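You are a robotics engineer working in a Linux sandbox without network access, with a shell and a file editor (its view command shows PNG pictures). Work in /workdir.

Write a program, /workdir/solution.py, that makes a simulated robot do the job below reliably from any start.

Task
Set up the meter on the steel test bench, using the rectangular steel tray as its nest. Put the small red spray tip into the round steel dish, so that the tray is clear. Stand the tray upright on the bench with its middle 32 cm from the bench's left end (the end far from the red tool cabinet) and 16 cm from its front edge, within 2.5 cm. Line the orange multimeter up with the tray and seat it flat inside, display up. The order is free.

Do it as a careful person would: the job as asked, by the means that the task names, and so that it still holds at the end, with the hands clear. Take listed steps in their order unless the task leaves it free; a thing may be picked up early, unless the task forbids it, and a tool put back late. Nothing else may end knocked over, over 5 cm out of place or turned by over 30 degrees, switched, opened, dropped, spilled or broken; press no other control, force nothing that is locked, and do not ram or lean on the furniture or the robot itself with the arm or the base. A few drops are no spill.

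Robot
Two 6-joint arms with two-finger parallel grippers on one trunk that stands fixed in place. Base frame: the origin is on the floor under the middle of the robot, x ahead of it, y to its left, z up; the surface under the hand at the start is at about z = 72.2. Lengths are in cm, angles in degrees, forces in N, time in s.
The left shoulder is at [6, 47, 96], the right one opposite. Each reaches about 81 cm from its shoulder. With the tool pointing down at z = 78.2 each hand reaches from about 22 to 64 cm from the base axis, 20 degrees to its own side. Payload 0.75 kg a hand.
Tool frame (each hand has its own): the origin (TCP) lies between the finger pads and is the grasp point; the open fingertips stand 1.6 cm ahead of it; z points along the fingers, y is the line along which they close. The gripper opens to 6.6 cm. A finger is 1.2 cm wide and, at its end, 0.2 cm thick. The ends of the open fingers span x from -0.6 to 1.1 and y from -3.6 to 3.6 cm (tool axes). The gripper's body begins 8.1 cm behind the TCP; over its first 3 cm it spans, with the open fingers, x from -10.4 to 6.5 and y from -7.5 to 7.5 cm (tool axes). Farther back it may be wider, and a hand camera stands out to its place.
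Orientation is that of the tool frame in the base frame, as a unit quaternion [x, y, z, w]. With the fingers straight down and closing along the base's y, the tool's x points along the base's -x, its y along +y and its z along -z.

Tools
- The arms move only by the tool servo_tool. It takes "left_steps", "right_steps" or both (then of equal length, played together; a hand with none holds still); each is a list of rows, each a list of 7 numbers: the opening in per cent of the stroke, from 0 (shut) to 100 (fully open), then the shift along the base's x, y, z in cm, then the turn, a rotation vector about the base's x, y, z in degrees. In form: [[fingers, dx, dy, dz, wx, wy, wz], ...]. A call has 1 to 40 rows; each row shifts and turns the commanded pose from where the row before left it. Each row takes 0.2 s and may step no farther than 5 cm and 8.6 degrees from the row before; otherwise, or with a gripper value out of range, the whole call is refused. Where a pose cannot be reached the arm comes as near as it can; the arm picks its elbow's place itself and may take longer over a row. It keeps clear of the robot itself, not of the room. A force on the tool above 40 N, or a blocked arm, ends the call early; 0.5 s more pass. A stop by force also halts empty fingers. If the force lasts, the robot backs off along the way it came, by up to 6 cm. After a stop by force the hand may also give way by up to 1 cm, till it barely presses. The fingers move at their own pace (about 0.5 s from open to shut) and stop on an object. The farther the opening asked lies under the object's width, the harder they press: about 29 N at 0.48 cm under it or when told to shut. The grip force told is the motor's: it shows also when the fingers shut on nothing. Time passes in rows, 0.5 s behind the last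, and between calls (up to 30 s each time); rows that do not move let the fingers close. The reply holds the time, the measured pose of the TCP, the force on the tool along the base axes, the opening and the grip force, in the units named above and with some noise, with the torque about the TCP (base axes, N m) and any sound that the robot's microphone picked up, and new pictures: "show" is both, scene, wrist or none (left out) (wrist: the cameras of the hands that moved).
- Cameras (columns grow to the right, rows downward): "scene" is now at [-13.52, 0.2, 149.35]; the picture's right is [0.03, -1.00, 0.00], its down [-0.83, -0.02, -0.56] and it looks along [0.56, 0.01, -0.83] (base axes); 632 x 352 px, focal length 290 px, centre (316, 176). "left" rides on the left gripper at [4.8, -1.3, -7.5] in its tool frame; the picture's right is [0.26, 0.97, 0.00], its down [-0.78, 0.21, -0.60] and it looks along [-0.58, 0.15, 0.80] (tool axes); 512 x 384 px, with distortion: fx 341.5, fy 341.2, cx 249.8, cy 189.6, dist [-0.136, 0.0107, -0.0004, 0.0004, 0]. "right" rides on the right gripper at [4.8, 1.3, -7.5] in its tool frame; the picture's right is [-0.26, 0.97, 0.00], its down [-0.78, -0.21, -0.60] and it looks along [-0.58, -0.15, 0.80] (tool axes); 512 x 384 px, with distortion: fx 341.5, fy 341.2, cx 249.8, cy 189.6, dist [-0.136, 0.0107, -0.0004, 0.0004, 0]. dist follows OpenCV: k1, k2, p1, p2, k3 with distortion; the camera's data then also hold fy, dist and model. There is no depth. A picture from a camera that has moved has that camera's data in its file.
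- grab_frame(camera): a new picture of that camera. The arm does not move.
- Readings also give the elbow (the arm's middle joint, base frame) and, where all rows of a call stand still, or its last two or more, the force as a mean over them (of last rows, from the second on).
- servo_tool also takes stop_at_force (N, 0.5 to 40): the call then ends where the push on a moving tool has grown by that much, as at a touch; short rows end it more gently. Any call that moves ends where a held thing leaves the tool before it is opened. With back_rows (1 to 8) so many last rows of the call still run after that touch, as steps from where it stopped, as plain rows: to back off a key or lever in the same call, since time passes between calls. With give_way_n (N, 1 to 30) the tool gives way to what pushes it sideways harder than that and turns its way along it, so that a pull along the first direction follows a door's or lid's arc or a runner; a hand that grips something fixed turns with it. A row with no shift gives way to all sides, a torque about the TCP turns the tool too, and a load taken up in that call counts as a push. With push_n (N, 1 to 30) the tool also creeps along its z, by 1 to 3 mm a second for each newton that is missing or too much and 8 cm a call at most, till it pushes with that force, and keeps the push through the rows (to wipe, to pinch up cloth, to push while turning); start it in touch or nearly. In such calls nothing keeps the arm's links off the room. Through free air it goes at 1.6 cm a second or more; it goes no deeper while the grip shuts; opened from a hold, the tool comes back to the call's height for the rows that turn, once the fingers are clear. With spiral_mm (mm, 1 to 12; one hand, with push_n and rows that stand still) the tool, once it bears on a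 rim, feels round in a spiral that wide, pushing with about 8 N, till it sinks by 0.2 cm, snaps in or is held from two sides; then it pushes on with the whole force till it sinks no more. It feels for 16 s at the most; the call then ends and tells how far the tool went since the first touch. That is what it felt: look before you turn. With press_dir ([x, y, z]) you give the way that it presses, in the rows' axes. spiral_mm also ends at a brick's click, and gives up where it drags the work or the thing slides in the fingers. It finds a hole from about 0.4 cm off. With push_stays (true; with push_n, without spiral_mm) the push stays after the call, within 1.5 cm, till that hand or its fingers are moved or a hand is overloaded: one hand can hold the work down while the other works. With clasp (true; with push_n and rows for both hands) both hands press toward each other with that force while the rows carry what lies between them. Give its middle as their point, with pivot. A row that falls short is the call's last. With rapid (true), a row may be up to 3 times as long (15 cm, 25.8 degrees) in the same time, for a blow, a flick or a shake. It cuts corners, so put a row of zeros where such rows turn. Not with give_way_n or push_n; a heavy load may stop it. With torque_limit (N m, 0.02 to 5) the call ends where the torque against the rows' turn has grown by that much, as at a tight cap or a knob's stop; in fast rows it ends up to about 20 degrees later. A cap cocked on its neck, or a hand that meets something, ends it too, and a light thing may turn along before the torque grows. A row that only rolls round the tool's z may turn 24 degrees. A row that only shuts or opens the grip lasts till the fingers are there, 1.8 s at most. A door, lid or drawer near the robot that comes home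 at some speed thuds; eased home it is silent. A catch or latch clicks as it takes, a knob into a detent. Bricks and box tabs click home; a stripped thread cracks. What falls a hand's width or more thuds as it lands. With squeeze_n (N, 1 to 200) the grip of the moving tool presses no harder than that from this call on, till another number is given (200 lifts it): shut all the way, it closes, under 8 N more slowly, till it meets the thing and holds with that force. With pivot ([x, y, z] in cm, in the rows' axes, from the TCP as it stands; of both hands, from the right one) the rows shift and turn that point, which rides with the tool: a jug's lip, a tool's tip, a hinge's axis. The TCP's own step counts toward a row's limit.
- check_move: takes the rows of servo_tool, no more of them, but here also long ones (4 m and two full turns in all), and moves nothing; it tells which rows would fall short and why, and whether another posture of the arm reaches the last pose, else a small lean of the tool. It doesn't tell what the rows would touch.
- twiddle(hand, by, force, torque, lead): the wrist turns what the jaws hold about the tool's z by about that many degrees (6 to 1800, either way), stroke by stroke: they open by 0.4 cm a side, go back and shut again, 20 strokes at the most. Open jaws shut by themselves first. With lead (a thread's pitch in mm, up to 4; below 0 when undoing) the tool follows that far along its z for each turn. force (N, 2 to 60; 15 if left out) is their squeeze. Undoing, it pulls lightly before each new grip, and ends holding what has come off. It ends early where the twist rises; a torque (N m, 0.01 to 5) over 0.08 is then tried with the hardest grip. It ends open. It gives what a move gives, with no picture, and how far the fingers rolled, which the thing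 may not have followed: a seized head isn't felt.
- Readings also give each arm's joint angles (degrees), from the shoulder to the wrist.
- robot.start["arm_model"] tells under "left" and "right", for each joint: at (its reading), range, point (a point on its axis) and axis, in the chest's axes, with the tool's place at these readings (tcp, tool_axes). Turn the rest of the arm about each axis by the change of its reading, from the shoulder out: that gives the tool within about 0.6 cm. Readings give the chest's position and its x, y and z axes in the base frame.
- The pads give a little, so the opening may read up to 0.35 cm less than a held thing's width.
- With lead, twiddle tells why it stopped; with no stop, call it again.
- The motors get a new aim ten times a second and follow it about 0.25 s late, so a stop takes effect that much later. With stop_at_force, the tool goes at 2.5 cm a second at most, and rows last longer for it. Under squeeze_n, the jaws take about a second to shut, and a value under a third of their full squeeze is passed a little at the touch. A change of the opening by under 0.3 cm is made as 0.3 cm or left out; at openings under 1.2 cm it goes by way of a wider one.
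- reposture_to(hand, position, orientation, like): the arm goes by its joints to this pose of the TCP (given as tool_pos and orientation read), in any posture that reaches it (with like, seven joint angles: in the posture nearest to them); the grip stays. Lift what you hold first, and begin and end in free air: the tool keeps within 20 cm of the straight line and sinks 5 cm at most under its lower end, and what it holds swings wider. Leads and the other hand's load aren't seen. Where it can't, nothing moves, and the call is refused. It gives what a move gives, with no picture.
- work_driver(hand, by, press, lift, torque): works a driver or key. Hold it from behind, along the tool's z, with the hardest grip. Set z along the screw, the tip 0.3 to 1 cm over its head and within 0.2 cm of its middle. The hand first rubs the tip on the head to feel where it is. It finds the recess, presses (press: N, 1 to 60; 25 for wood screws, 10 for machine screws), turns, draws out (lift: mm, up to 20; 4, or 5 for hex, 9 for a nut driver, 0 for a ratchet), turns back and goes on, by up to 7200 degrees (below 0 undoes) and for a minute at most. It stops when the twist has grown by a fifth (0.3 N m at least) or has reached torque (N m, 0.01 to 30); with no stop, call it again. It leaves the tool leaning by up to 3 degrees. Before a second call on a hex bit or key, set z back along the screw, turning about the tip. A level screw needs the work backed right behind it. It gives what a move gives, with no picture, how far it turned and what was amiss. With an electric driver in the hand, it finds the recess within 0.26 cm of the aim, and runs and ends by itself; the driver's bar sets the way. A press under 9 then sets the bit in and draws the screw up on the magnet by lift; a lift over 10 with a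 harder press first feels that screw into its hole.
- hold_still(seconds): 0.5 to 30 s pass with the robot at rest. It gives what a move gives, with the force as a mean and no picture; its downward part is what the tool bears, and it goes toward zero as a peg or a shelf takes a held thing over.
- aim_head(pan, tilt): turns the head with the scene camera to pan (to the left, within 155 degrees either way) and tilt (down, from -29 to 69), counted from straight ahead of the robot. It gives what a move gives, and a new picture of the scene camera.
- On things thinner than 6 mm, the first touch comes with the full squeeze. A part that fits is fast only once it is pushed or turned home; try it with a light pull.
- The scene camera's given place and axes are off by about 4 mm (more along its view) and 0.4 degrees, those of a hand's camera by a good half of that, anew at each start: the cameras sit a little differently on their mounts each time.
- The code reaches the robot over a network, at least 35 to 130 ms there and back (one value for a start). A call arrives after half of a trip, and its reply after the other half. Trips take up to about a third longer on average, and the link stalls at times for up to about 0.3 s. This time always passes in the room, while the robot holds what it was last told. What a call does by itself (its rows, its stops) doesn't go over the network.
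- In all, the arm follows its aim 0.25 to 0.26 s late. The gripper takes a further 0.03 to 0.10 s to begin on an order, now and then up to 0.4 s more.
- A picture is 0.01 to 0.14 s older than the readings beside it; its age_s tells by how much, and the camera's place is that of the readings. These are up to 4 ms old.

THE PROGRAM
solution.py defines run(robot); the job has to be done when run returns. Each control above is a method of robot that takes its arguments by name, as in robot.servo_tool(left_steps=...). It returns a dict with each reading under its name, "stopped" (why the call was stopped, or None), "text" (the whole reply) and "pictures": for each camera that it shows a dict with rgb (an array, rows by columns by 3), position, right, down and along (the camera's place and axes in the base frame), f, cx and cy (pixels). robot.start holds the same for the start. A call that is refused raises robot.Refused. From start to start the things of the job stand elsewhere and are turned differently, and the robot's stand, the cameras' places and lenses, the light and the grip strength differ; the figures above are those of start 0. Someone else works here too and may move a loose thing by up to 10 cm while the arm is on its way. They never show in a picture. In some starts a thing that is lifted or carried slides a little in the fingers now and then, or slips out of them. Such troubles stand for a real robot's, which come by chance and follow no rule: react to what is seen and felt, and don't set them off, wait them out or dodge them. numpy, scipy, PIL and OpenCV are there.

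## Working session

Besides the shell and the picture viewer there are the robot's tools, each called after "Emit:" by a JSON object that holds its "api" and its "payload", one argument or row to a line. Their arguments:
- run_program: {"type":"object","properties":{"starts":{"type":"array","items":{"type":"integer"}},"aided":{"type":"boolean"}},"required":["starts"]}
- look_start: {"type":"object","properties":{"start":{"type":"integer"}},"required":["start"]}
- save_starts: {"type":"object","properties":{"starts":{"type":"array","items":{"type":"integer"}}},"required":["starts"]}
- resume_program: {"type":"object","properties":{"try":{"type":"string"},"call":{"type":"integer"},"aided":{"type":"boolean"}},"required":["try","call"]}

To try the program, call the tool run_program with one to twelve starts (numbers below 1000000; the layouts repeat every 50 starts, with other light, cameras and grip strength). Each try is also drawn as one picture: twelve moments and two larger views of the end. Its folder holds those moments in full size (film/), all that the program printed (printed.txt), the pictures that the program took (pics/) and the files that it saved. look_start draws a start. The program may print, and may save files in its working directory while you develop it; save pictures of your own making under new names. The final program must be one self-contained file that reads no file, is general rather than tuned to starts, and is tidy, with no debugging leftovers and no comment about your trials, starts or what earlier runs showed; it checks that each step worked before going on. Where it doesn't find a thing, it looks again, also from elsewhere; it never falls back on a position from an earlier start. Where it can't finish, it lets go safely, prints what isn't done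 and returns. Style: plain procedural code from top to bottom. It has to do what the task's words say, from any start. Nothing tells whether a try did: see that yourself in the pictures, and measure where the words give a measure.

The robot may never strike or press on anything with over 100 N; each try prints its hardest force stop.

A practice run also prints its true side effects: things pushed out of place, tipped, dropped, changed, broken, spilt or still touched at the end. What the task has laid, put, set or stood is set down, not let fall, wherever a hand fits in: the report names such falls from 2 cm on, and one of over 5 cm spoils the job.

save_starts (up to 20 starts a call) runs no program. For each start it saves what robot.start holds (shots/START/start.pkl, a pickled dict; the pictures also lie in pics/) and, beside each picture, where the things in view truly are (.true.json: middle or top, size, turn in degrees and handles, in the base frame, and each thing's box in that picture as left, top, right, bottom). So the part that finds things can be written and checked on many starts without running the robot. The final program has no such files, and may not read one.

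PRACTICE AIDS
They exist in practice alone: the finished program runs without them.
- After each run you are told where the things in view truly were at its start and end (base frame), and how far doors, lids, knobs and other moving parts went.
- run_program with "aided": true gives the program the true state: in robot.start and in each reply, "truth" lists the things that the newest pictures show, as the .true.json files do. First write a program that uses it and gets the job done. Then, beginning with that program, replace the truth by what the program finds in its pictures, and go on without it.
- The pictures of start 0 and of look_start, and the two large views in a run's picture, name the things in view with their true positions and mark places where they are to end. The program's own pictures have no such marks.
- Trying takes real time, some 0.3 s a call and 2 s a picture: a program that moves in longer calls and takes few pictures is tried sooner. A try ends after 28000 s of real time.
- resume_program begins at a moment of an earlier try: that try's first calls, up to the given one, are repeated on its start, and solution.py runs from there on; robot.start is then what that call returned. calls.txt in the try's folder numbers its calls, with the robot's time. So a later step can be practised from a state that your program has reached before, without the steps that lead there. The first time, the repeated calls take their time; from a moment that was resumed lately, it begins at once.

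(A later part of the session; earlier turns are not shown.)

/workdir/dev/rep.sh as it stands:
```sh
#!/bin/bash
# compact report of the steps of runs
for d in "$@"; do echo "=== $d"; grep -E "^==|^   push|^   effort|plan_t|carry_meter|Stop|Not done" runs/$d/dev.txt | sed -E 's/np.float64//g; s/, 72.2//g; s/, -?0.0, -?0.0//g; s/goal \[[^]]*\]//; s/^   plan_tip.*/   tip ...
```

Emit:
{"api": "run_program", "payload": {
  "starts": [315,310,289,201,318,319,320,321,322,323,324,326],
  "aided": true
}}

```text
start 315: the program ran to its end; ended at 167 s after 64 calls; force stops 0; side effects: none; picture: runs/052_start315/film.png
truly, at the start (base frame, cm): red spray tip middle [37.0, 26.3, 74.0], turned -90.0 degrees; parts dish top [58.0, 10.3, 73.6], turned 54.0 degrees; steel drip tray middle [37.0, 26.3, 73.9], turned -90.0 degrees; the steel test bench top [42.0, 15.0, 72.2], turned -90.0 degrees; orange multimeter middle [30.2, -10.9, 75.0], turned 67.0 degrees; drip tray top [37.0, 26.3, 72.6], turned -90.0 degrees; steel parts dish middle [58.0, 10.3, 74.3], turned 54.0 degrees
truly, at the end (base frame, cm): red spray tip middle [58.3, 10.4, 75.0], turned -24.0 degrees; parts dish top [58.0, 10.3, 73.6], turned 54.0 degrees; steel drip tray middle [36.6, 9.7, 73.9], turned -90.0 degrees; the steel test bench top [42.0, 15.0, 72.2], turned -90.0 degrees; orange multimeter middle [36.8, 9.7, 75.4], turned 90.0 degrees; motor shaft middle [32.8, -59.4, 83.5], turned to 0.0 degrees (shut 0.0, open 360.0); brass hose nipple middle [27.0, -36.2, 73.9], turned -50.0 degrees; brass hose union middle [41.0, -35.1, 73.7], turned -110.0 degrees
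truly, parts that move: motor shaft turns from 0 (shut) to 360 (open) degrees: 0 at the start, 0 to 0 on the way, 0 at the end
TTTTT Done.

start 310: the program ran to its end; ended at 148 s after 57 calls; force stops 0; side effects: none; picture: runs/052_start310/film.png
truly, at the start (base frame, cm): red spray tip middle [40.3, 22.0, 74.0], turned -90.0 degrees; parts dish top [60.3, 7.0, 73.6], turned -90.0 degrees; steel drip tray middle [40.3, 22.0, 73.9], turned -90.0 degrees; the steel test bench top [37.0, 15.0, 72.2], turned -90.0 degrees; orange multimeter middle [40.3, -8.0, 75.0], turned -90.0 degrees; drip tray top [40.3, 22.0, 72.6], turned -90.0 degrees
truly, at the end (base frame, cm): red spray tip middle [60.4, 7.1, 75.0], turned -25.0 degrees; parts dish top [60.3, 7.0, 73.6], turned -90.0 degrees; steel drip tray middle [30.7, 9.7, 73.9], turned -91.0 degrees; the steel test bench top [37.0, 15.0, 72.2], turned -90.0 degrees; orange multimeter middle [30.0, 9.8, 75.4], turned -91.0 degrees; motor shaft middle [27.8, -59.4, 83.5], turned to 0.0 degrees (shut 0.0, open 360.0); brass hose nipple middle [22.0, -36.2, 73.9], turned -50.0 degrees; brass hose union middle [44.3, -39.4, 73.7], turned -110.0 degrees
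truly, parts that move: motor shaft turns from 0 (shut) to 360 (open) degrees: 0 at the start, 0 to 0 on the way, 0 at the end
TTTT Done.

start 289: the program ran to its end; ended at 240 s after 83 calls; force stops 0; side effects: none; picture: runs/052_start289/film.png
truly, at the start (base frame, cm): red spray tip middle [40.8, 17.0, 74.0], turned -90.0 degrees; parts dish top [60.8, 2.0, 73.6], turned -90.0 degrees; steel drip tray middle [40.8, 17.0, 73.9], turned -90.0 degrees; the steel test bench top [42.0, 10.0, 72.2], turned -90.0 degrees; orange multimeter middle [30.9, -13.4, 75.0], turned 173.0 degrees; drip tray top [40.8, 17.0, 72.6], turned -90.0 degrees; steel parts dish middle [60.8, 2.0, 74.3], turned -90.0 degrees; brass hose nipple middle [27.0, -41.2, 73.9], turned -50.0 degrees; drive isolator middle [73.6, -16.1, 120.9], turned to 0.0 degrees (shut 0.0, open 90.0); black spray gun middle [54.1, -28.7, 73.8], turned -80.0 degrees
truly, at the end (base frame, cm): red spray tip middle [59.2, 3.1, 75.0], turned -30.0 degrees; parts dish top [60.8, 2.0, 73.6], turned -90.0 degrees; steel drip tray middle [36.7, 4.9, 73.9], turned -90.0 degrees; the steel test bench top [42.0, 10.0, 72.2], turned -90.0 degrees; orange multimeter middle [36.8, 4.4, 75.4], turned 91.0 degrees; brass hose nipple middle [27.0, -41.2, 73.9], turned -50.0 degrees; motor shaft middle [32.8, -64.4, 83.5], turned to 0.0 degrees (shut 0.0, open 360.0); brass hose union middle [44.8, -44.4, 73.7], turned -110.0 degrees; black spray gun middle [54.1, -28.7, 73.8], turned -80.0 degrees
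truly, parts that move: drive isolator turns from 0 (shut) to 90 (open) degrees: 0 at the start, 0 to 0 on the way, 0 at the end; motor shaft turns from 0 (shut) to 360 (open) degrees: 0 at the start, 0 to 0 on the way, 0 at the end
FTTTTTTF Done.

start 201: the program ran to its end; ended at 165 s after 63 calls; force stops 0; side effects: none; picture: runs/052_start201/film.png
truly, at the start (base frame, cm): red spray tip middle [47.0, 20.5, 74.0], turned -90.0 degrees; parts dish top [67.1, 14.0, 73.6], turned -113.0 degrees; steel drip tray middle [47.0, 20.5, 73.9], turned -90.0 degrees; the steel test bench top [52.0, 10.0, 72.2], turned -90.0 degrees; orange multimeter middle [38.0, -13.0, 75.0], turned 77.0 degrees; drip tray top [47.0, 20.5, 72.6], turned -90.0 degrees; steel parts dish middle [67.1, 14.0, 74.3], turned -113.0 degrees
truly, at the end (base frame, cm): red spray tip middle [66.1, 15.6, 75.0], turned -27.0 degrees; parts dish top [67.1, 14.0, 73.6], turned -113.0 degrees; steel drip tray middle [46.4, 4.8, 73.9], turned -90.0 degrees; the steel test bench top [52.0, 10.0, 72.2], turned -90.0 degrees; orange multimeter middle [46.4, 4.9, 75.4], turned 91.0 degrees; brass hose nipple middle [37.0, -41.2, 73.9], turned -50.0 degrees; motor shaft middle [42.8, -64.4, 83.5], turned to 0.0 degrees (shut 0.0, open 360.0); brass hose union middle [51.0, -40.9, 73.7], turned -110.0 degrees
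truly, parts that move: motor shaft turns from 0 (shut) to 360 (open) degrees: 0 at the start, 0 to 0 on the way, 0 at the end
TTTTT Done.

start 318: the program ran to its end; ended at 142 s after 56 calls; force stops 0; side effects: none; picture: runs/052_start318/film.png
truly, at the start (base frame, cm): red spray tip middle [42.0, 20.5, 74.0], turned -90.0 degrees; parts dish top [63.6, 8.9, 73.6], turned -4.0 degrees; steel drip tray middle [42.0, 20.5, 73.9], turned -90.0 degrees; the steel test bench top [47.0, 10.0, 72.2], turned -90.0 degrees; orange multimeter middle [34.4, -15.3, 75.0], turned -89.0 degrees; drip tray top [42.0, 20.5, 72.6], turned -90.0 degrees
truly, at the end (base frame, cm): red spray tip middle [64.7, 8.9, 75.0], turned -59.0 degrees; parts dish top [63.6, 8.9, 73.6], turned -4.0 degrees; steel drip tray middle [41.5, 4.6, 73.9], turned -91.0 degrees; the steel test bench top [47.0, 10.0, 72.2], turned -90.0 degrees; orange multimeter middle [41.7, 4.9, 75.4], turned -92.0 degrees; brass hose nipple middle [32.0, -41.2, 73.9], turned -50.0 degrees; motor shaft middle [37.8, -64.4, 83.5], turned to 0.0 degrees (shut 0.0, open 360.0); brass hose union middle [46.0, -40.8, 73.7], turned -110.0 degrees
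truly, parts that move: motor shaft turns from 0 (shut) to 360 (open) degrees: 0 at the start, 0 to 0 on the way, 0 at the end
TTTT Done.

start 319: the program ran to its end; ended at 232 s after 85 calls; force stops 0; side effects: none; picture: runs/052_start319/film.png
truly, at the start (base frame, cm): red spray tip middle [37.0, 20.9, 74.0], turned -90.0 degrees; parts dish top [57.5, 0.8, 73.6], turned 61.0 degrees; steel drip tray middle [37.0, 20.9, 73.9], turned -90.0 degrees; the steel test bench top [42.0, 10.0, 72.2], turned -90.0 degrees; orange multimeter middle [32.7, -17.3, 75.0], turned -164.0 degrees; drip tray top [37.0, 20.9, 72.6], turned -90.0 degrees; steel parts dish middle [57.5, 0.8, 74.3], turned 61.0 degrees
truly, at the end (base frame, cm): red spray tip middle [57.9, 1.7, 75.0], turned -32.0 degrees; parts dish top [57.5, 0.8, 73.6], turned 61.0 degrees; steel drip tray middle [37.4, 5.3, 73.9], turned -91.0 degrees; the steel test bench top [42.0, 10.0, 72.2], turned -90.0 degrees; orange multimeter middle [37.5, 5.3, 75.4], turned -92.0 degrees; brass hose nipple middle [27.0, -41.2, 73.9], turned -50.0 degrees; motor shaft middle [32.8, -64.4, 83.5], turned to 0.0 degrees (shut 0.0, open 360.0); brass hose union middle [41.0, -40.5, 73.7], turned -110.0 degrees; black spray gun middle [50.3, -24.8, 73.8], turned -80.0 degrees
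truly, parts that move: motor shaft turns from 0 (shut) to 360 (open) degrees: 0 at the start, 0 to 0 on the way, 0 at the end
FTTTTTTT Done.

start 320: the program ran to its end; ended at 112 s after 47 calls; force stops 0; side effects: none; picture: runs/052_start320/film.png
truly, at the start (base frame, cm): red spray tip middle [37.0, 20.0, 74.0], turned -90.0 degrees; parts dish top [56.1, -2.6, 73.6], turned -13.0 degrees; steel drip tray middle [37.0, 20.0, 73.9], turned -90.0 degrees; the steel test bench top [42.0, 10.0, 72.2], turned -90.0 degrees; orange multimeter middle [30.7, -9.9, 75.0], turned -88.0 degrees; drip tray top [37.0, 20.0, 72.6], turned -90.0 degrees; steel parts dish middle [56.1, -2.6, 74.3], turned -13.0 degrees; black spray gun middle [50.3, -25.6, 73.8], turned -80.0 degrees; black filter housing middle [67.0, -20.3, 76.6], turned -90.0 degrees; brass hose union middle [41.0, -41.3, 73.7], turned -110.0 degrees; brass hose nipple middle [27.0, -41.2, 73.9], turned -50.0 degrees; drive isolator middle [73.6, -16.1, 120.9], turned to 0.0 degrees (shut 0.0, open 90.0)
truly, at the end (base frame, cm): red spray tip middle [57.0, -1.5, 75.0], turned -105.0 degrees; parts dish top [56.1, -2.6, 73.6], turned -13.0 degrees; steel drip tray middle [37.1, 5.0, 73.9], turned -90.0 degrees; the steel test bench top [42.0, 10.0, 72.2], turned -90.0 degrees; orange multimeter middle [37.0, 4.9, 75.4], turned -90.0 degrees; brass hose nipple middle [27.0, -41.2, 73.9], turned -50.0 degrees; motor shaft middle [32.8, -64.4, 83.5], turned to 0.0 degrees (shut 0.0, open 360.0); brass hose union middle [41.0, -41.3, 73.7], turned -110.0 degrees; black spray gun middle [50.3, -25.6, 73.8], turned -80.0 degrees
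truly, parts that move: drive isolator turns from 0 (shut) to 90 (open) degrees: 0 at the start, 0 to 0 on the way, 0 at the end; motor shaft turns from 0 (shut) to 360 (open) degrees: 0 at the start, 0 to 0 on the way, 0 at the end
TTT Done.

start 321: the program ran to its end; ended at 164 s after 63 calls; force stops 0; side effects: none; picture: runs/052_start321/film.png
truly, at the start (base frame, cm): red spray tip middle [37.0, 13.1, 74.0], turned -90.0 degrees; parts dish top [56.0, 9.1, 73.6], turned -77.0 degrees; steel drip tray middle [37.0, 13.1, 73.9], turned -90.0 degrees; the steel test bench top [42.0, 10.0, 72.2], turned -90.0 degrees; orange multimeter middle [27.5, -21.0, 75.0], turned 94.0 degrees; drip tray top [37.0, 13.1, 72.6], turned -90.0 degrees; steel parts dish middle [56.0, 9.1, 74.3], turned -77.0 degrees
truly, at the end (base frame, cm): red spray tip middle [56.3, 8.4, 75.0], turned -59.0 degrees; parts dish top [56.0, 9.1, 73.6], turned -77.0 degrees; steel drip tray middle [37.1, 4.6, 73.9], turned -91.0 degrees; the steel test bench top [42.0, 10.0, 72.2], turned -90.0 degrees; orange multimeter middle [37.0, 4.7, 75.4], turned 89.0 degrees; brass hose nipple middle [27.0, -41.2, 73.9], turned -50.0 degrees; motor shaft middle [32.8, -64.4, 83.5], turned to 0.0 degrees (shut 0.0, open 360.0); brass hose union middle [41.0, -48.3, 73.7], turned -110.0 degrees; black spray gun middle [50.3, -32.6, 73.8], turned -80.0 degrees
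truly, parts that move: motor shaft turns from 0 (shut) to 360 (open) degrees: 0 at the start, 0 to 0 on the way, 0 at the end
TTTTT Done.

start 322: the program ran to its end; ended at 141 s after 56 calls; force stops 0; side effects: none; picture: runs/052_start322/film.png
truly, at the start (base frame, cm): red spray tip middle [42.7, 27.0, 74.0], turned -90.0 degrees; parts dish top [62.7, 12.0, 73.6], turned -90.0 degrees; steel drip tray middle [42.7, 27.0, 73.9], turned -90.0 degrees; the steel test bench top [42.0, 20.0, 72.2], turned -90.0 degrees; orange multimeter middle [31.6, -9.9, 75.0], turned -132.0 degrees; drip tray top [42.7, 27.0, 72.6], turned -90.0 degrees; brass hose nipple middle [27.0, -31.2, 73.9], turned -50.0 degrees
truly, at the end (base frame, cm): red spray tip middle [63.4, 12.2, 75.0], turned -15.0 degrees; parts dish top [62.7, 12.0, 73.6], turned -90.0 degrees; steel drip tray middle [36.9, 14.9, 73.9], turned -90.0 degrees; the steel test bench top [42.0, 20.0, 72.2], turned -90.0 degrees; orange multimeter middle [36.7, 15.0, 75.4], turned -91.0 degrees; motor shaft middle [32.8, -54.4, 83.5], turned to 0.0 degrees (shut 0.0, open 360.0); brass hose nipple middle [27.0, -31.2, 73.9], turned -50.0 degrees; brass hose union middle [46.7, -34.4, 73.7], turned -110.0 degrees
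truly, parts that move: motor shaft turns from 0 (shut) to 360 (open) degrees: 0 at the start, 0 to 0 on the way, 0 at the end
TTTT Done.

start 323: the program ran to its end; ended at 163 s after 64 calls; force stops 0; side effects: none; picture: runs/052_start323/film.png
truly, at the start (base frame, cm): red spray tip middle [41.3, 22.0, 74.0], turned -90.0 degrees; parts dish top [56.1, 4.8, 73.6], turned -170.0 degrees; steel drip tray middle [41.3, 22.0, 73.9], turned -90.0 degrees; the steel test bench top [42.0, 15.0, 72.2], turned -90.0 degrees; orange multimeter middle [32.2, -11.9, 75.0], turned -128.0 degrees; drip tray top [41.3, 22.0, 72.6], turned -90.0 degrees; steel parts dish middle [56.1, 4.8, 74.3], turned -170.0 degrees; brass hose nipple middle [27.0, -36.2, 73.9], turned -50.0 degrees; black spray gun middle [54.6, -23.7, 73.8], turned -80.0 degrees; brass hose union middle [45.3, -39.4, 73.7], turned -110.0 degrees; black filter housing middle [71.3, -18.3, 76.6], turned -90.0 degrees
truly, at the end (base frame, cm): red spray tip middle [55.9, 4.9, 75.0], turned -49.0 degrees; parts dish top [56.1, 4.8, 73.6], turned -169.0 degrees; steel drip tray middle [36.5, 9.7, 73.9], turned -90.0 degrees; the steel test bench top [42.0, 15.0, 72.2], turned -90.0 degrees; orange multimeter middle [36.5, 9.6, 75.4], turned -91.0 degrees; motor shaft middle [32.8, -59.4, 83.5], turned to 0.0 degrees (shut 0.0, open 360.0); brass hose nipple middle [27.0, -36.2, 73.9], turned -50.0 degrees; brass hose union middle [45.3, -39.4, 73.7], turned -110.0 degrees
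truly, parts that move: motor shaft turns from 0 (shut) to 360 (open) degrees: 0 at the start, 0 to 0 on the way, 0 at the end
TTTTT Done.

start 324: the program ran to its end; ended at 148 s after 56 calls; force stops 0; side effects: none; picture: runs/052_start324/film.png
truly, at the start (base frame, cm): red spray tip middle [42.0, 13.5, 74.0], turned -90.0 degrees; parts dish top [62.1, 3.9, 73.6], turned 77.0 degrees; steel drip tray middle [42.0, 13.5, 73.9], turned -90.0 degrees; the steel test bench top [47.0, 10.0, 72.2], turned -90.0 degrees; orange multimeter middle [37.9, -9.9, 75.0], turned 88.0 degrees; drip tray top [42.0, 13.5, 72.6], turned -90.0 degrees; steel parts dish middle [62.1, 3.9, 74.3], turned 77.0 degrees; brass hose nipple middle [32.0, -41.2, 73.9], turned -50.0 degrees
truly, at the end (base frame, cm): red spray tip middle [61.7, 5.0, 75.0], turned -33.0 degrees; parts dish top [62.1, 3.9, 73.6], turned 77.0 degrees; steel drip tray middle [42.1, 5.0, 73.9], turned -90.0 degrees; the steel test bench top [47.0, 10.0, 72.2], turned -90.0 degrees; orange multimeter middle [42.0, 5.0, 75.4], turned 90.0 degrees; brass hose nipple middle [32.0, -41.2, 73.9], turned -50.0 degrees; motor shaft middle [37.8, -64.4, 83.5], turned to 0.0 degrees (shut 0.0, open 360.0); brass hose union middle [46.0, -47.8, 73.7], turned -110.0 degrees
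truly, parts that move: motor shaft turns from 0 (shut) to 360 (open) degrees: 0 at the start, 0 to 0 on the way, 0 at the end
TTTT Done.

start 326: the program ran to its end; ended at 252 s after 87 calls; force stops 0; side effects: none; picture: runs/052_start326/film.png
truly, at the start (base frame, cm): red spray tip middle [37.0, 13.3, 74.0], turned -90.0 degrees; parts dish top [57.0, -8.5, 73.6], turned -156.0 degrees; steel drip tray middle [37.0, 13.3, 73.9], turned -90.0 degrees; the steel test bench top [42.0, 10.0, 72.2], turned -90.0 degrees; orange multimeter middle [33.2, -18.1, 75.0], turned 3.0 degrees; drip tray top [37.0, 13.3, 72.6], turned -90.0 degrees; brass hose nipple middle [27.0, -41.2, 73.9], turned -50.0 degrees; steel parts dish middle [57.0, -8.5, 74.3], turned -156.0 degrees; black spray gun middle [50.3, -32.4, 73.8], turned -80.0 degrees
truly, at the end (base frame, cm): red spray tip middle [57.2, -8.5, 75.0], turned -128.0 degrees; parts dish top [57.0, -8.5, 73.6], turned -156.0 degrees; steel drip tray middle [36.7, 4.8, 73.9], turned -91.0 degrees; the steel test bench top [42.0, 10.0, 72.2], turned -90.0 degrees; orange multimeter middle [36.6, 4.9, 75.4], turned -91.0 degrees; brass hose nipple middle [27.0, -41.2, 73.9], turned -50.0 degrees; motor shaft middle [32.8, -64.4, 83.5], turned to 0.0 degrees (shut 0.0, open 360.0); brass hose union middle [41.0, -48.1, 73.7], turned -110.0 degrees; black spray gun middle [50.3, -32.4, 73.8], turned -80.0 degrees
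truly, parts that move: motor shaft turns from 0 (shut) to 360 (open) degrees: 0 at the start, 0 to 0 on the way, 0 at the end
TTTTTTTT Done.
```

```bash
cd /workdir; bash dev/rep.sh 052_start310 052_start289; echo; sed -n '/carry_meter/,$p' runs/052_start310/dev.txt | cut -c1-230; echo ======; sed -n '/carry_meter/,$p' runs/052_start289/dev.txt | cut -c1-230
```

```text
=== 052_start310

4.7 [] meter [40.1, -8.0, -90.0] tray [39.9, 21.9, 89.6] tip [40.0, 21.9] tray(40.3 22.0 73.9 -90 0) meter(40.3 -8.0 75.0 -90 0) effort 0.80 0.15 push right [90. 0. 10.] == done True
35.3 [] meter [29.9, -8.0, -88.9] tray [39.9, 21.9, 89.6] tip [40.0, 21.8] tray(40.3 22.0 73.9 -90 0) meter(30.0 -8.0 75.0 -89 0) effort 0.20 0.16 tray left (0, 0, -90, 0) 0.0 == done True
59.2 [] meter [29.9, -8.0, -88.9] tray [31.6, 9.2, 91.0] tip [31.6, 9.5] tray(31.8 9.6 73.9 -89 0) meter(30.0 -8.0 75.0 -89 0) effort 0.20 0.16 tip == done True
92.7 [] meter [29.9, -8.0, -88.9] tray [31.6, 9.4, 90.4] tip [61.1, 7.1] tray(31.8 9.6 73.9 -89 0) meter(30.0 -8.0 75.0 -89 0) effort 0.20 0.16 carry_meter [0.24] == done True
147.9 [] meter [30.5, 9.7, 72.7, 269.0, 0.4, -0.3] tray [31.6, 9.7, 89.5] tip [61.1, 7.2] tray(30.7 9.7 73.9 -91 0) meter(30.0 9.8 75.4 -91 0)

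=== 052_start289

4.3 [] meter [30.8, -13.3, 173.1] tray [40.5, 16.8, 91.7] tip [40.6, 16.9] tray(40.8 17.0 73.9 -90 0) meter(30.9 -13.4 75.0 173 0) effort 10.55 0.39 push right [90. -2.7 8. ] == done False
23.8 [] meter [27.5, -21.1, 173.1] tray [40.5, 16.8, 91.7] tip [40.6, 17.0] tray(40.8 17.0 73.9 -90 0) meter(27.6 -21.2 75.0 173 0) effort 16.20 0.39 push right [90. -2.7 10. ] == done True
48.9 [] meter [30.1, -10.9, 155.7] tray [40.5, 16.8, 91.7] tip [40.6, 16.9] tray(40.8 17.0 73.9 -90 0) meter(30.2 -11.0 75.0 156 0) effort 6.90 0.39 push right [ 0. -5.1 4.5] == done True
74.9 [] meter [33.5, -13.3, 135.7] tray [40.5, 16.8, 91.7] tip [40.6, 16.9] tray(40.8 17.0 73.9 -90 0) meter(33.6 -13.4 75.0 136 0) effort 2.76 0.40 push right [180. -5.1 8. ] == done True
103.6 [] meter [30.2, -6.4, 97.1] tray [40.5, 16.8, 91.7] tip [40.6, 16.9] tray(40.8 17.0 73.9 -90 0) meter(30.3 -6.5 75.0 97 0) effort 2.05 0.39 push left [ 0. -1.7 4.5] == done True
127.1 [] meter [30.4, -10.5, 85.6] tray [40.5, 16.8, 91.7] tip [40.6, 16.9] tray(40.8 17.0 73.9 -90 0) meter(30.5 -10.5 75.0 86 0) effort 0.51 0.39 tray left (0, 0, -90, 0) 0.0 == done True
153.1 [] meter [30.4, -10.5, 85.6] tray [36.4, 4.7, 91.4] tip [36.4, 4.8] tray(36.7 4.9 73.9 -90 0) meter(30.5 -10.5 75.0 86 0) effort 0.51 0.38 tip == done True
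187.5 [] meter [30.4, -10.5, 85.6] tray [36.5, 4.9, 90.0] tip [59.9, 3.3] tray(36.7 4.9 73.9 -90 0) meter(30.5 -10.5 75.0 86 0) effort 0.51 0.38 carry_meter [0.51] == done False
240.1 [] meter [36.7, 4.5, 72.6, 91.5, 0.5, 0.0] tray [36.6, 5.0, 89.9] tip [59.9, 3.3] tray(36.7 4.9 73.9 -90 0) meter(36.8 4.4 75.4 91 0)


   carry_meter [0.24] {'lost': False, 'left': np.float64(-94.60009881965037), 'right': np.float64(90.39990118034963)}
   #35 l [0.02 0.04 0.1 ] [  5.  59. -30.] F14 r [ 0. -0.  0.] [  8.  53. -31.] F11
   observe left meter [-0.31 -0.18 -0.2  -1.03  0.08  0.04] view 0.99 found 0.98 chi 2.1 [0.22 0.12 0.22 0.68 0.55 0.84]
   observe right meter [ 0.31  0.02 -0.17 -0.02  0.13  0.14] view 0.98 found 0.98 chi 1.0 [0.2  0.14 0.27 0.62 0.63 0.82]
   #36 l [ 0.04  0.09 -0.22] [ 89.  35. -32.] F5 r [-0.11 -0.27 -0.17] [ 96.  46. -49.] F6
   observe left meter [ 0.23  0.14  0.16  0.08  0.24 -0.23] view 0.82 found 1.00 chi 1.0 [0.11 0.07 0.23 0.48 0.68 0.64]
   observe right meter [ 0.01  0.02  0.17  0.01 -0.19  0.51] view 0.78 found 1.00 chi 0.4 [0.12 0.07 0.24 0.48 0.74 0.7 ]
   #37 l [-0.07  0.08 -0.22] [ 96.  34. -40.] F13 r [-0.14 -0.23 -0.2 ] [106.  45. -60.] F11
   observe left meter [-0.02  0.01  0.15  0.02  0.25  0.09] view 0.79 found 0.99 chi 0.5 [0.09 0.09 0.15 0.5  0.55 0.49]
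   observe right meter [-0.03 -0.01  0.06 -0.08 -0.23  0.09] view 0.78 found 0.86 chi 0.1 [0.09 0.1  0.16 0.45 0.54 0.63]
   #38 l [-0.05 -0.   -0.04] [ 98.  34. -41.] F14 r [ 0.01 -0.19 -0.11] [109.  46. -62.] F11
   #39 l [-0.09 -0.05 -0.03] [ 98.  34. -41.] F15 r [-0.05 -0.08 -0.06] [109.  46. -63.] F11
   #40 r [-0.06  0.06 -0.04] [110.  45. -63.] F14
   hold [ 0.14  0.23  3.15 -0.48  0.    0.  ] width 9.73 [ 29.97  -8.05  72.2  -89.22   0.    -0.  ] tip(60.4 7.1 75.0 -25 0) tray(31.8 9.6 73.9 -89 0) meter(30.1 -7.7 75.0 -90 0)
   #43 l [-0.1   0.08 -0.29] [ 89.  33. -30.] F13 r [0.12 0.05 0.37] [101.  43. -51.] F17
   carry [-0.03 -0.09 -0.04 -1.36  0.    0.  ] width 9.71 tip(60.4 7.1 75.0 -25 0) tray(31.8 9.6 73.9 -89 0) meter(30.1 -7.8 79.3 -91 4)
   see_meter [ 30.01  -7.61  76.57 -91.3    3.77  -0.72] 0.7461538461538462 1.0 [0.12 0.14 0.11 0.5  0.46 0.56]
   see_meter [ 29.97  -7.74  76.6  -91.29   3.41  -0.34] 0.7461538461538462 0.9896907216494846 [0.12 0.12 0.1  0.37 0.49 0.53]
   hold [ 0.09 -0.05  3.06  0.28  0.    0.  ] width 9.71 [ 30.02  -7.67  76.56 -91.34   3.62  -0.6 ] tip(60.4 7.1 75.0 -25 0) tray(31.8 9.6 73.9 -89 0) meter(30.1 -7.8 79.3 -91 4)
   #44 l [-0.23 -0.25  0.47] [ 93.  36. -38.] F18 r [-0.1  -0.28 -0.37] [102.  40. -46.] F28
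   carry [ 0.14  0.28 -0.06 -0.35  0.    0.  ] width 9.67 tip(60.4 7.1 75.0 -25 0) tray(31.8 9.6 73.9 -89 0) meter(30.7 -3.2 79.2 -91 5)
   #45 l [-0.35 -0.17  0.07] [ 93.  39. -44.] F18 r [-0.04 -0.12 -0.26] [ 99.  37. -39.] F28
   carry [ 0.18  0.14  0.09 -1.67  0.    0.  ] width 9.70 tip(60.4 7.1 75.0 -25 0) tray(31.8 9.9 73.9 -90 0) meter(31.2 1.0 79.4 -91 3)
   #46 l [-0.34 -0.13 -0.01] [ 93.  43. -49.] F18 r [ 0.08 -0.09 -0.15] [ 95.  34. -31.] F30
   carry [ 0.12  0.11  0.08 -2.51  0.    0.  ] width 9.70 tip(60.4 7.1 75.0 -25 0) tray(31.8 9.9 73.9 -90 0) meter(31.7 5.3 79.3 -91 2)
   #47 l [-0.34 -0.19 -0.03] [ 90.  46. -53.] F18 r [ 0.16 -0.2  -0.09] [ 88.  32. -20.] F32
   carry [ 0.08  0.19  0.06 -2.96  0.    0.  ] width 9.66 tip(60.4 7.1 75.0 -25 0) tray(31.8 9.9 73.9 -90 0) meter(32.1 9.7 79.3 -91 3)
   see_meter [ 32.15   9.58  76.55 -90.97  -0.69  -2.95] 0.7538461538461538 0.9795918367346939 [0.11 0.13 0.09 0.38 0.51 0.45]
   see_meter [ 31.95   9.53  76.56 -90.97  -0.69  -2.77] 0.7461538461538462 1.0 [0.11 0.11 0.09 0.36 0.45 0.45]
   hold [ 0.08 -0.03  3.07 -0.7   0.    0.  ] width 9.66 [ 32.05   9.59  76.55 -91.    -0.6   -2.88] tip(60.4 7.1 75.0 -25 0) tray(31.8 9.9 73.9 -90 0) meter(32.1 9.7 79.3 -91 3)
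   observe left tray [ 0.04  0.33  0.01 -0.67  0.06 -0.17] view 0.09 found 1.00 chi 1.9 [1.24 0.49 1.11 1.35 3.59 3.63]
   observe right tray [-0.15  0.07 -0.03 -0.36  0.09  0.13] view 0.09 found 0.93 chi 0.6 [1.28 0.53 1.14 1.28 3.72 3.71]
   see_meter [ 32.09   9.48  76.57 -90.87  -0.74  -2.91] 0.7461538461538462 0.979381443298969 [0.11 0.13 0.09 0.38 0.51 0.46]
   see_meter [ 32.03   9.45  76.56 -90.94  -0.76  -2.9 ] 0.7461538461538462 1.0 [0.11 0.11 0.09 0.36 0.45 0.45]
   hold [ 0.08 -0.    3.11  0.06  0.    0.  ] width 9.64 [ 32.06   9.47  76.56 -90.91  -0.74  -2.91] tip(60.4 7.1 75.0 -25 0) tray(31.8 9.9 73.9 -90 0) meter(32.1 9.7 79.3 -91 3)
   line_up -0.16 -0.09 [ 0.09 -0.15  4.36 -1.5   0.    0.  ]
   #48 l [-0.41 -0.2  -0.26] [ 93.  46. -58.] F23 r [ 0.07 -0.16 -0.06] [ 92.  32. -24.] F32
   carry [ 0.16  0.17  0.16 -3.09  0.    0.  ] width 9.67 tip(60.4 7.1 75.0 -25 0) tray(31.8 9.9 73.9 -90 0) meter(32.2 10.0 77.1 -92 10)
   see_meter [ 32.55   9.85  74.44 -92.67  -0.04  -9.43] 0.7461538461538462 0.9896907216494846 [0.11 0.13 0.08 0.37 0.51 0.47]
   see_meter [ 32.49   9.8   74.42 -92.58  -0.09  -9.44] 0.7461538461538462 1.0 [0.11 0.11 0.08 0.36 0.45 0.5 ]
   hold [ 0.03 -0.    3.18  0.18  0.    0.  ] width 9.67 [ 32.53   9.83  74.43 -92.62  -0.05  -9.47] tip(60.4 7.1 75.0 -25 0) tray(31.8 9.9 73.9 -90 0) meter(32.2 10.0 77.1 -92 10)
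   lower_in tilt [6.54 0.1 ] [3.14 2.24] [ True False]
   #49 l [-0.35  0.03  0.08] [ 95.  46. -59.] F22 r [ 0.22 -0.    0.43] [ 94.  31. -25.] F19
   carry [ 0.03 -0.02 -0.25 -3.69  0.    0.  ] width 9.66 tip(60.4 7.1 75.0 -25 0) tray(31.8 9.9 73.9 -90 0) meter(31.5 9.9 76.8 -93 10)
   see_meter [ 31.78   9.73  74.12 -93.12   0.72  -9.59] 0.7461538461538462 1.0 [0.11 0.13 0.09 0.4  0.5  0.5 ]
   see_meter [ 31.72   9.65  74.1  -92.97   0.69  -9.52] 0.7538461538461538 1.0 [0.1  0.1  0.07 0.34 0.47 0.46]
   hold [ 0.04 -0.01  3.18  0.13  0.    0.  ] width 9.66 [ 31.76   9.7   74.1  -93.05   0.72  -9.6 ] tip(60.4 7.1 75.0 -25 0) tray(31.8 9.9 73.9 -90 0) meter(31.5 9.9 76.8 -93 10)
   lower_in tilt [6.66 0.87] [2.83 1.98] [ True False]
   #50 l [-0.35  0.01 -0.05] [ 96.  46. -60.] F21 r [0.13 0.02 0.17] [ 95.  31. -26.] F19
   carry [ 0.09 -0.02 -0.06 -3.21  0.    0.  ] width 9.68 tip(60.4 7.1 75.0 -25 0) tray(31.5 9.8 73.9 -90 0) meter(30.9 9.9 77.0 -93 10)
   see_meter [ 31.28   9.7   74.31 -92.81  -0.2   -9.84] 0.7461538461538462 1.0 [0.1  0.12 0.08 0.37 0.48 0.48]
   see_meter [ 31.19   9.63  74.25 -92.62  -0.18  -9.86] 0.7538461538461538 1.0 [0.1  0.1  0.07 0.35 0.46 0.46]
   hold [ 0.03 -0.03  3.19  0.23  0.    0.  ] width 9.68 [ 31.24   9.67  74.27 -92.72  -0.18  -9.89] tip(60.4 7.1 75.0 -25 0) tray(31.5 9.8 73.9 -90 0) meter(30.9 9.9 77.0 -93 10)
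   lower_in tilt [ 6.97 -0.02] [3.05 2.08] [ True False]
   #51 l [-0.1   0.02  0.  ] [100.  46. -64.] F11 r [0.21 0.06 0.19] [ 99.  31. -31.] F11
   carry [-0.08 -0.06 -0.09 -1.89  0.    0.  ] width 9.73 tip(60.4 7.1 75.0 -25 0) tray(30.7 9.7 73.9 -91 0) meter(30.1 9.8 75.5 -91 1)
   #52 l [0.   0.02 0.28] [ 99.  47. -64.] F16 r [ 0.13 -0.03  0.36] [100.  32. -32.] F18
   #53 l [ 0.13 -0.03  0.28] [ 86.  49. -51.] F13 r [0.06 0.04 0.28] [ 91.  33. -23.] F18
== done True
   #54 l [ 0.02 -0.05  0.26] [ 0. 89.  3.] F8 r [ 0.06 -0.1   0.21] [ 2. 95. 18.] F8
   meter [ 30.09   9.77  72.2  268.81  -0.    -0.  ] 0.8769230769230769 0.9824561403508771
   tip [61.5  7. ] 3.7120576
   vessels dish [60.12  6.95] 0.95 tray [29.78  9.42 82.65] 0.24; dish [60.09  6.91] 0.94 tray [29.78  9.42 82.65] 0.24;
   #56 l [ 0.08 -0.14  0.21] [ 0. 66. -0.] F13
   observe left tray [-0.73  0.04 -0.11 -2.15 -0.57  0.66] view 0.28 found 1.00 chi 9.5 [0.86 0.51 0.64 0.62 2.06 1.55]
   see_meter [ 30.47   9.73  72.35 269.02   0.39  -0.33] 0.9615384615384616 0.968 [0.15 0.16 0.19 0.51 1.21 1.19]
   #57 l [ 0.02 -0.06  0.22] [ 1. 89.  2.] F8
== t 147.9 [] goal [31.8, 9.8, 72.2, 90.0, 0.0, 0.0] meter [30.5, 9.7, 72.7, 269.0, 0.4, -0.3] tray [31.6, 9.7, 72.2, 89.5, 0.0, -0.0] dish [60.1, 7.0, 72.2, 2.1, 0.0, 0.0] tip [61.1, 7.2] tip(60.4 7.1 75.0 -25 0) tray(30.7 9.7 73
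Done.
======
   carry_meter [0.51] {'lost': False, 'left': np.float64(-89.98616216357426), 'right': np.float64(90.01383783642574)}
   #63 l [-0.02 -0.17  0.1 ] [  6.  61. -27.] F15 r [ 0.01  0.14 -0.02] [  4.  49. -31.] F6
   observe left meter [ 0.02 -0.13 -0.19  0.03 -0.08  0.3 ] view 0.99 found 0.98 chi 1.2 [0.17 0.12 0.27 0.6  0.63 0.72]
   observe right meter [ 0.07  0.1  -0.06 -0.05  0.22  0.2 ] view 1.00 found 0.88 chi 0.4 [0.17 0.15 0.3  0.58 0.79 0.77]
   #64 l [ 0.23  0.12 -0.06] [ 91.  30. -23.] F3 r [-0.28 -0.39 -0.48] [ 92.  44. -53.] F6
   observe left meter [ 0.02 -0.11  0.16 -0.26 -0.54  0.15] view 0.52 found 1.00 chi 0.5 [0.1  0.07 0.24 0.65 0.76 0.9 ]
   observe right meter [-0.07  0.09  0.05  0.31  0.46  0.44] view 0.58 found 0.80 chi 0.6 [0.13 0.15 0.21 0.65 1.08 1.03]
   #65 l [-0.03  0.25 -0.18] [ 99.  30. -32.] F15 r [-0.05 -0.08 -0.21] [103.  45. -65.] F13
   observe left meter [-0.01  0.01  0.07 -0.09 -0.07  0.17] view 0.48 found 1.00 chi 0.2 [0.04 0.09 0.17 0.58 0.65 0.69]
   observe right meter [-0.04  0.01  0.05 -0.01 -0.14  0.14] view 0.57 found 0.84 chi 0.2 [0.03 0.09 0.13 0.55 0.69 0.74]
   #66 l [ 0.06  0.06 -0.11] [101.  29. -34.] F14 r [-0.07 -0.05 -0.  ] [106.  44. -68.] F10
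   #67 l [ 0.01  0.08 -0.18] [100.  28. -32.] F15 r [0.02 0.02 0.08] [106.  44. -68.] F13
   #68 r [-0.06  0.14  0.06] [106.  44. -66.] F15
   hold [   0.19   -0.13    3.23 -177.3     0.      0.  ] width 9.63 [ 30.44 -10.47  72.2   85.57   0.     0.  ] tip(59.2 3.1 75.0 -30 0) tray(36.7 4.9 73.9 -90 0) meter(30.6 -10.6 75.1 88 1)
   #71 l [0.09 0.01 0.1 ] [ 90.  28. -21.] F19 r [-0.15  0.06  0.18] [ 97.  42. -55.] F21
   carry [ 0.03 -0.04 -0.14  1.2   0.    0.  ] width 9.69 tip(59.2 3.1 75.0 -30 0) tray(36.7 4.9 73.9 -90 0) meter(30.7 -10.6 78.8 90 5)
   see_meter [ 30.51 -10.23  76.01  89.75   4.61   0.45] 0.5230769230769231 1.0 [0.07 0.1  0.09 0.43 0.41 0.5 ]
   see_meter [ 30.53 -10.32  76.08  89.89   4.71   0.55] 0.5153846153846153 0.9104477611940298 [0.09 0.12 0.09 0.44 0.58 0.69]
   hold [   0.1    -0.12    3.56 -180.33    0.      0.  ] width 9.69 [ 30.53 -10.27  76.04  89.8    4.69   0.43] tip(59.2 3.1 75.0 -30 0) tray(36.7 4.9 73.9 -90 0) meter(30.7 -10.6 78.8 90 5)
   #72 l [-0.12  0.01  0.04] [ 93.  31. -28.] F16 r [-0.09  0.01 -0.22] [ 96.  40. -49.] F28
   carry [ 0.1  -0.02  0.08 -0.21  0.    0.  ] width 9.68 tip(59.2 3.1 75.0 -30 0) tray(36.7 4.9 73.9 -90 0) meter(32.3 -6.8 78.9 90 3)
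   #73 l [ 0.   -0.    0.07] [ 93.  34. -32.] F16 r [-0.01 -0.03  0.01] [ 93.  37. -42.] F28
   carry [ 0.01  0.02 -0.04  0.05  0.    0.  ] width 9.66 tip(59.2 3.1 75.0 -30 0) tray(36.7 4.9 73.9 -90 0) meter(33.7 -2.9 78.9 90 4)
   #74 l [-0.08  0.01  0.14] [ 92.  38. -35.] F17 r [-0.06 -0.02 -0.27] [ 88.  35. -33.] F31
   carry [ 0.07 -0.    0.06  0.1   0.    0.  ] width 9.64 tip(59.2 3.1 75.0 -30 0) tray(36.7 4.9 73.9 -90 0) meter(35.2 1.0 79.1 90 2)
   #75 l [ 0.03 -0.04 -0.12] [ 90.  42. -38.] F17 r [ 0.07  0.01 -0.04] [ 82.  34. -25.] F32
   carry [-0.04 -0.    0.08 -0.11  0.    0.  ] width 9.68 tip(59.2 3.1 75.0 -30 0) tray(36.7 4.9 73.9 -90 0) meter(36.6 4.9 79.3 90 5)
   see_meter [36.48  5.16 76.52 90.06  4.36 -0.22] 0.5230769230769231 0.9558823529411765 [0.08 0.14 0.11 0.44 0.58 0.52]
   see_meter [36.44  5.12 76.66 90.15  4.67  0.1 ] 0.5230769230769231 1.0 [0.08 0.11 0.08 0.39 0.49 0.58]
   hold [   0.1    -0.11    3.56 -180.57    0.      0.  ] width 9.68 [36.46  5.17 76.59 90.04  4.61 -0.09] tip(59.2 3.1 75.0 -30 0) tray(36.7 4.9 73.9 -90 0) meter(36.6 4.9 79.3 90 5)
   observe left tray [ 0.12  0.09  0.05  0.01  0.01 -0.19] view 0.08 found 0.92 chi 0.5 [1.23 0.53 1.1  1.57 3.64 3.65]
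   observe right tray [ 0.11 -0.01  0.06  0.08  0.03 -0.19] view 0.11 found 0.94 chi 0.4 [1.24 0.51 1.12 1.27 3.5  3.68]
   see_meter [36.44  5.14 76.51 90.01  4.36 -0.14] 0.5307692307692308 0.9565217391304348 [0.08 0.14 0.11 0.44 0.57 0.51]
   see_meter [36.33  5.13 76.63 90.2   4.7   0.22] 0.5153846153846153 1.0 [0.08 0.11 0.09 0.39 0.5  0.6 ]
   hold [   0.1    -0.11    3.56 -180.79    0.      0.  ] width 9.65 [36.39  5.17 76.57 90.02  4.62  0.01] tip(59.2 3.1 75.0 -30 0) tray(36.7 4.9 73.9 -90 0) meter(36.6 4.9 79.3 90 5)
   line_up -0.07 0.24 [-0.24 -0.06  4.36  0.07  0.    0.  ]
   #76 l [-0.46  0.03 -0.45] [ 93.  42. -42.] F26 r [-0.21  0.    0.14] [ 85.  34. -28.] F26
   carry [ 0.34 -0.05  0.15 -1.57  0.    0.  ] width 9.62 tip(59.2 3.1 75.0 -30 0) tray(36.7 4.9 73.9 -90 0) meter(37.3 4.9 77.1 90 8)
   see_meter [37.16  5.35 74.36 89.72  7.71 -0.09] 0.5230769230769231 0.8970588235294118 [0.08 0.17 0.14 0.47 0.65 0.52]
   see_meter [37.04  5.38 74.46 89.65  8.15  0.12] 0.5384615384615384 1.0 [0.08 0.11 0.09 0.35 0.55 0.61]
   hold [  -0.04   -0.14    3.62 -182.02    0.      0.  ] width 9.62 [37.09  5.4  74.43 89.61  8.03  0.03] tip(59.2 3.1 75.0 -30 0) tray(36.7 4.9 73.9 -90 0) meter(37.3 4.9 77.1 90 8)
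   lower_in tilt [ 0.02 -8.03] [2.23 2.91] [False False]
   #77 l [ 0.34  0.88 -0.88] [ 96.  42. -46.] F11 r [ 0.39 -0.65 -0.95] [ 89.  34. -31.] F11
   carry [-0.36 -0.13  0.9  -1.18  0.    0.  ] width 7.98 tip(59.2 3.1 75.0 -30 0) tray(36.7 4.9 73.9 -90 0) meter(36.8 4.4 75.4 91 0)
   #78 l [0.16 0.21 0.24] [ 95.  43. -46.] F16 r [-0.04 -0.03  0.07] [ 89.  35. -32.] F20
   #79 l [0.14 0.14 0.26] [ 85.  45. -35.] F16 r [-0.03  0.05  0.09] [ 80.  37. -22.] F17
== done False
   #80 l [0.13 0.14 0.29] [ 2. 89.  7.] F8 r [ 0.14 -0.    0.36] [-1. 92. 17.] F10
   meter [36.9   4.5  72.2  91.16  0.   -0.  ] 1.0 0.8923076923076924
   tip [60.   3.5] 4.591205
   vessels dish [60.54  2.04] 0.83 tray [36.83  5.   89.51] 0.61; dish [60.55  2.04] 0.83 tray [36.83  5.   89.51] 0.61;
   #82 l [0.08 0.15 0.13] [ 1. 71.  4.] F12
   observe left tray [-0.04 -0.01 -0.04 -0.11 -0.07 -0.03] view 0.36 found 1.00 chi 0.0 [0.92 0.97 1.24 0.56 3.25 3.13]
   see_meter [36.71  4.52 72.41 91.49  0.53  0.02] 1.0 0.9153846153846154 [0.15 0.19 0.23 0.52 1.37 1.15]
   #83 l [0.08 0.09 0.09] [ 1. 89.  7.] F8
== t 240.1 [] goal [36.5, 4.8, 72.2, 90.0, 0.0, 0.0] meter [36.7, 4.5, 72.6, 91.5, 0.5, 0.0] tray [36.6, 5.0, 72.2, 89.9, -0.0, 0.0] dish [60.5, 2.0, 72.2, 16.2, 0.0, -0.0] tip [59.9, 3.3] tip(59.2 3.1 75.0 -30 0) tray(36.7 4.9 73
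Done.
```

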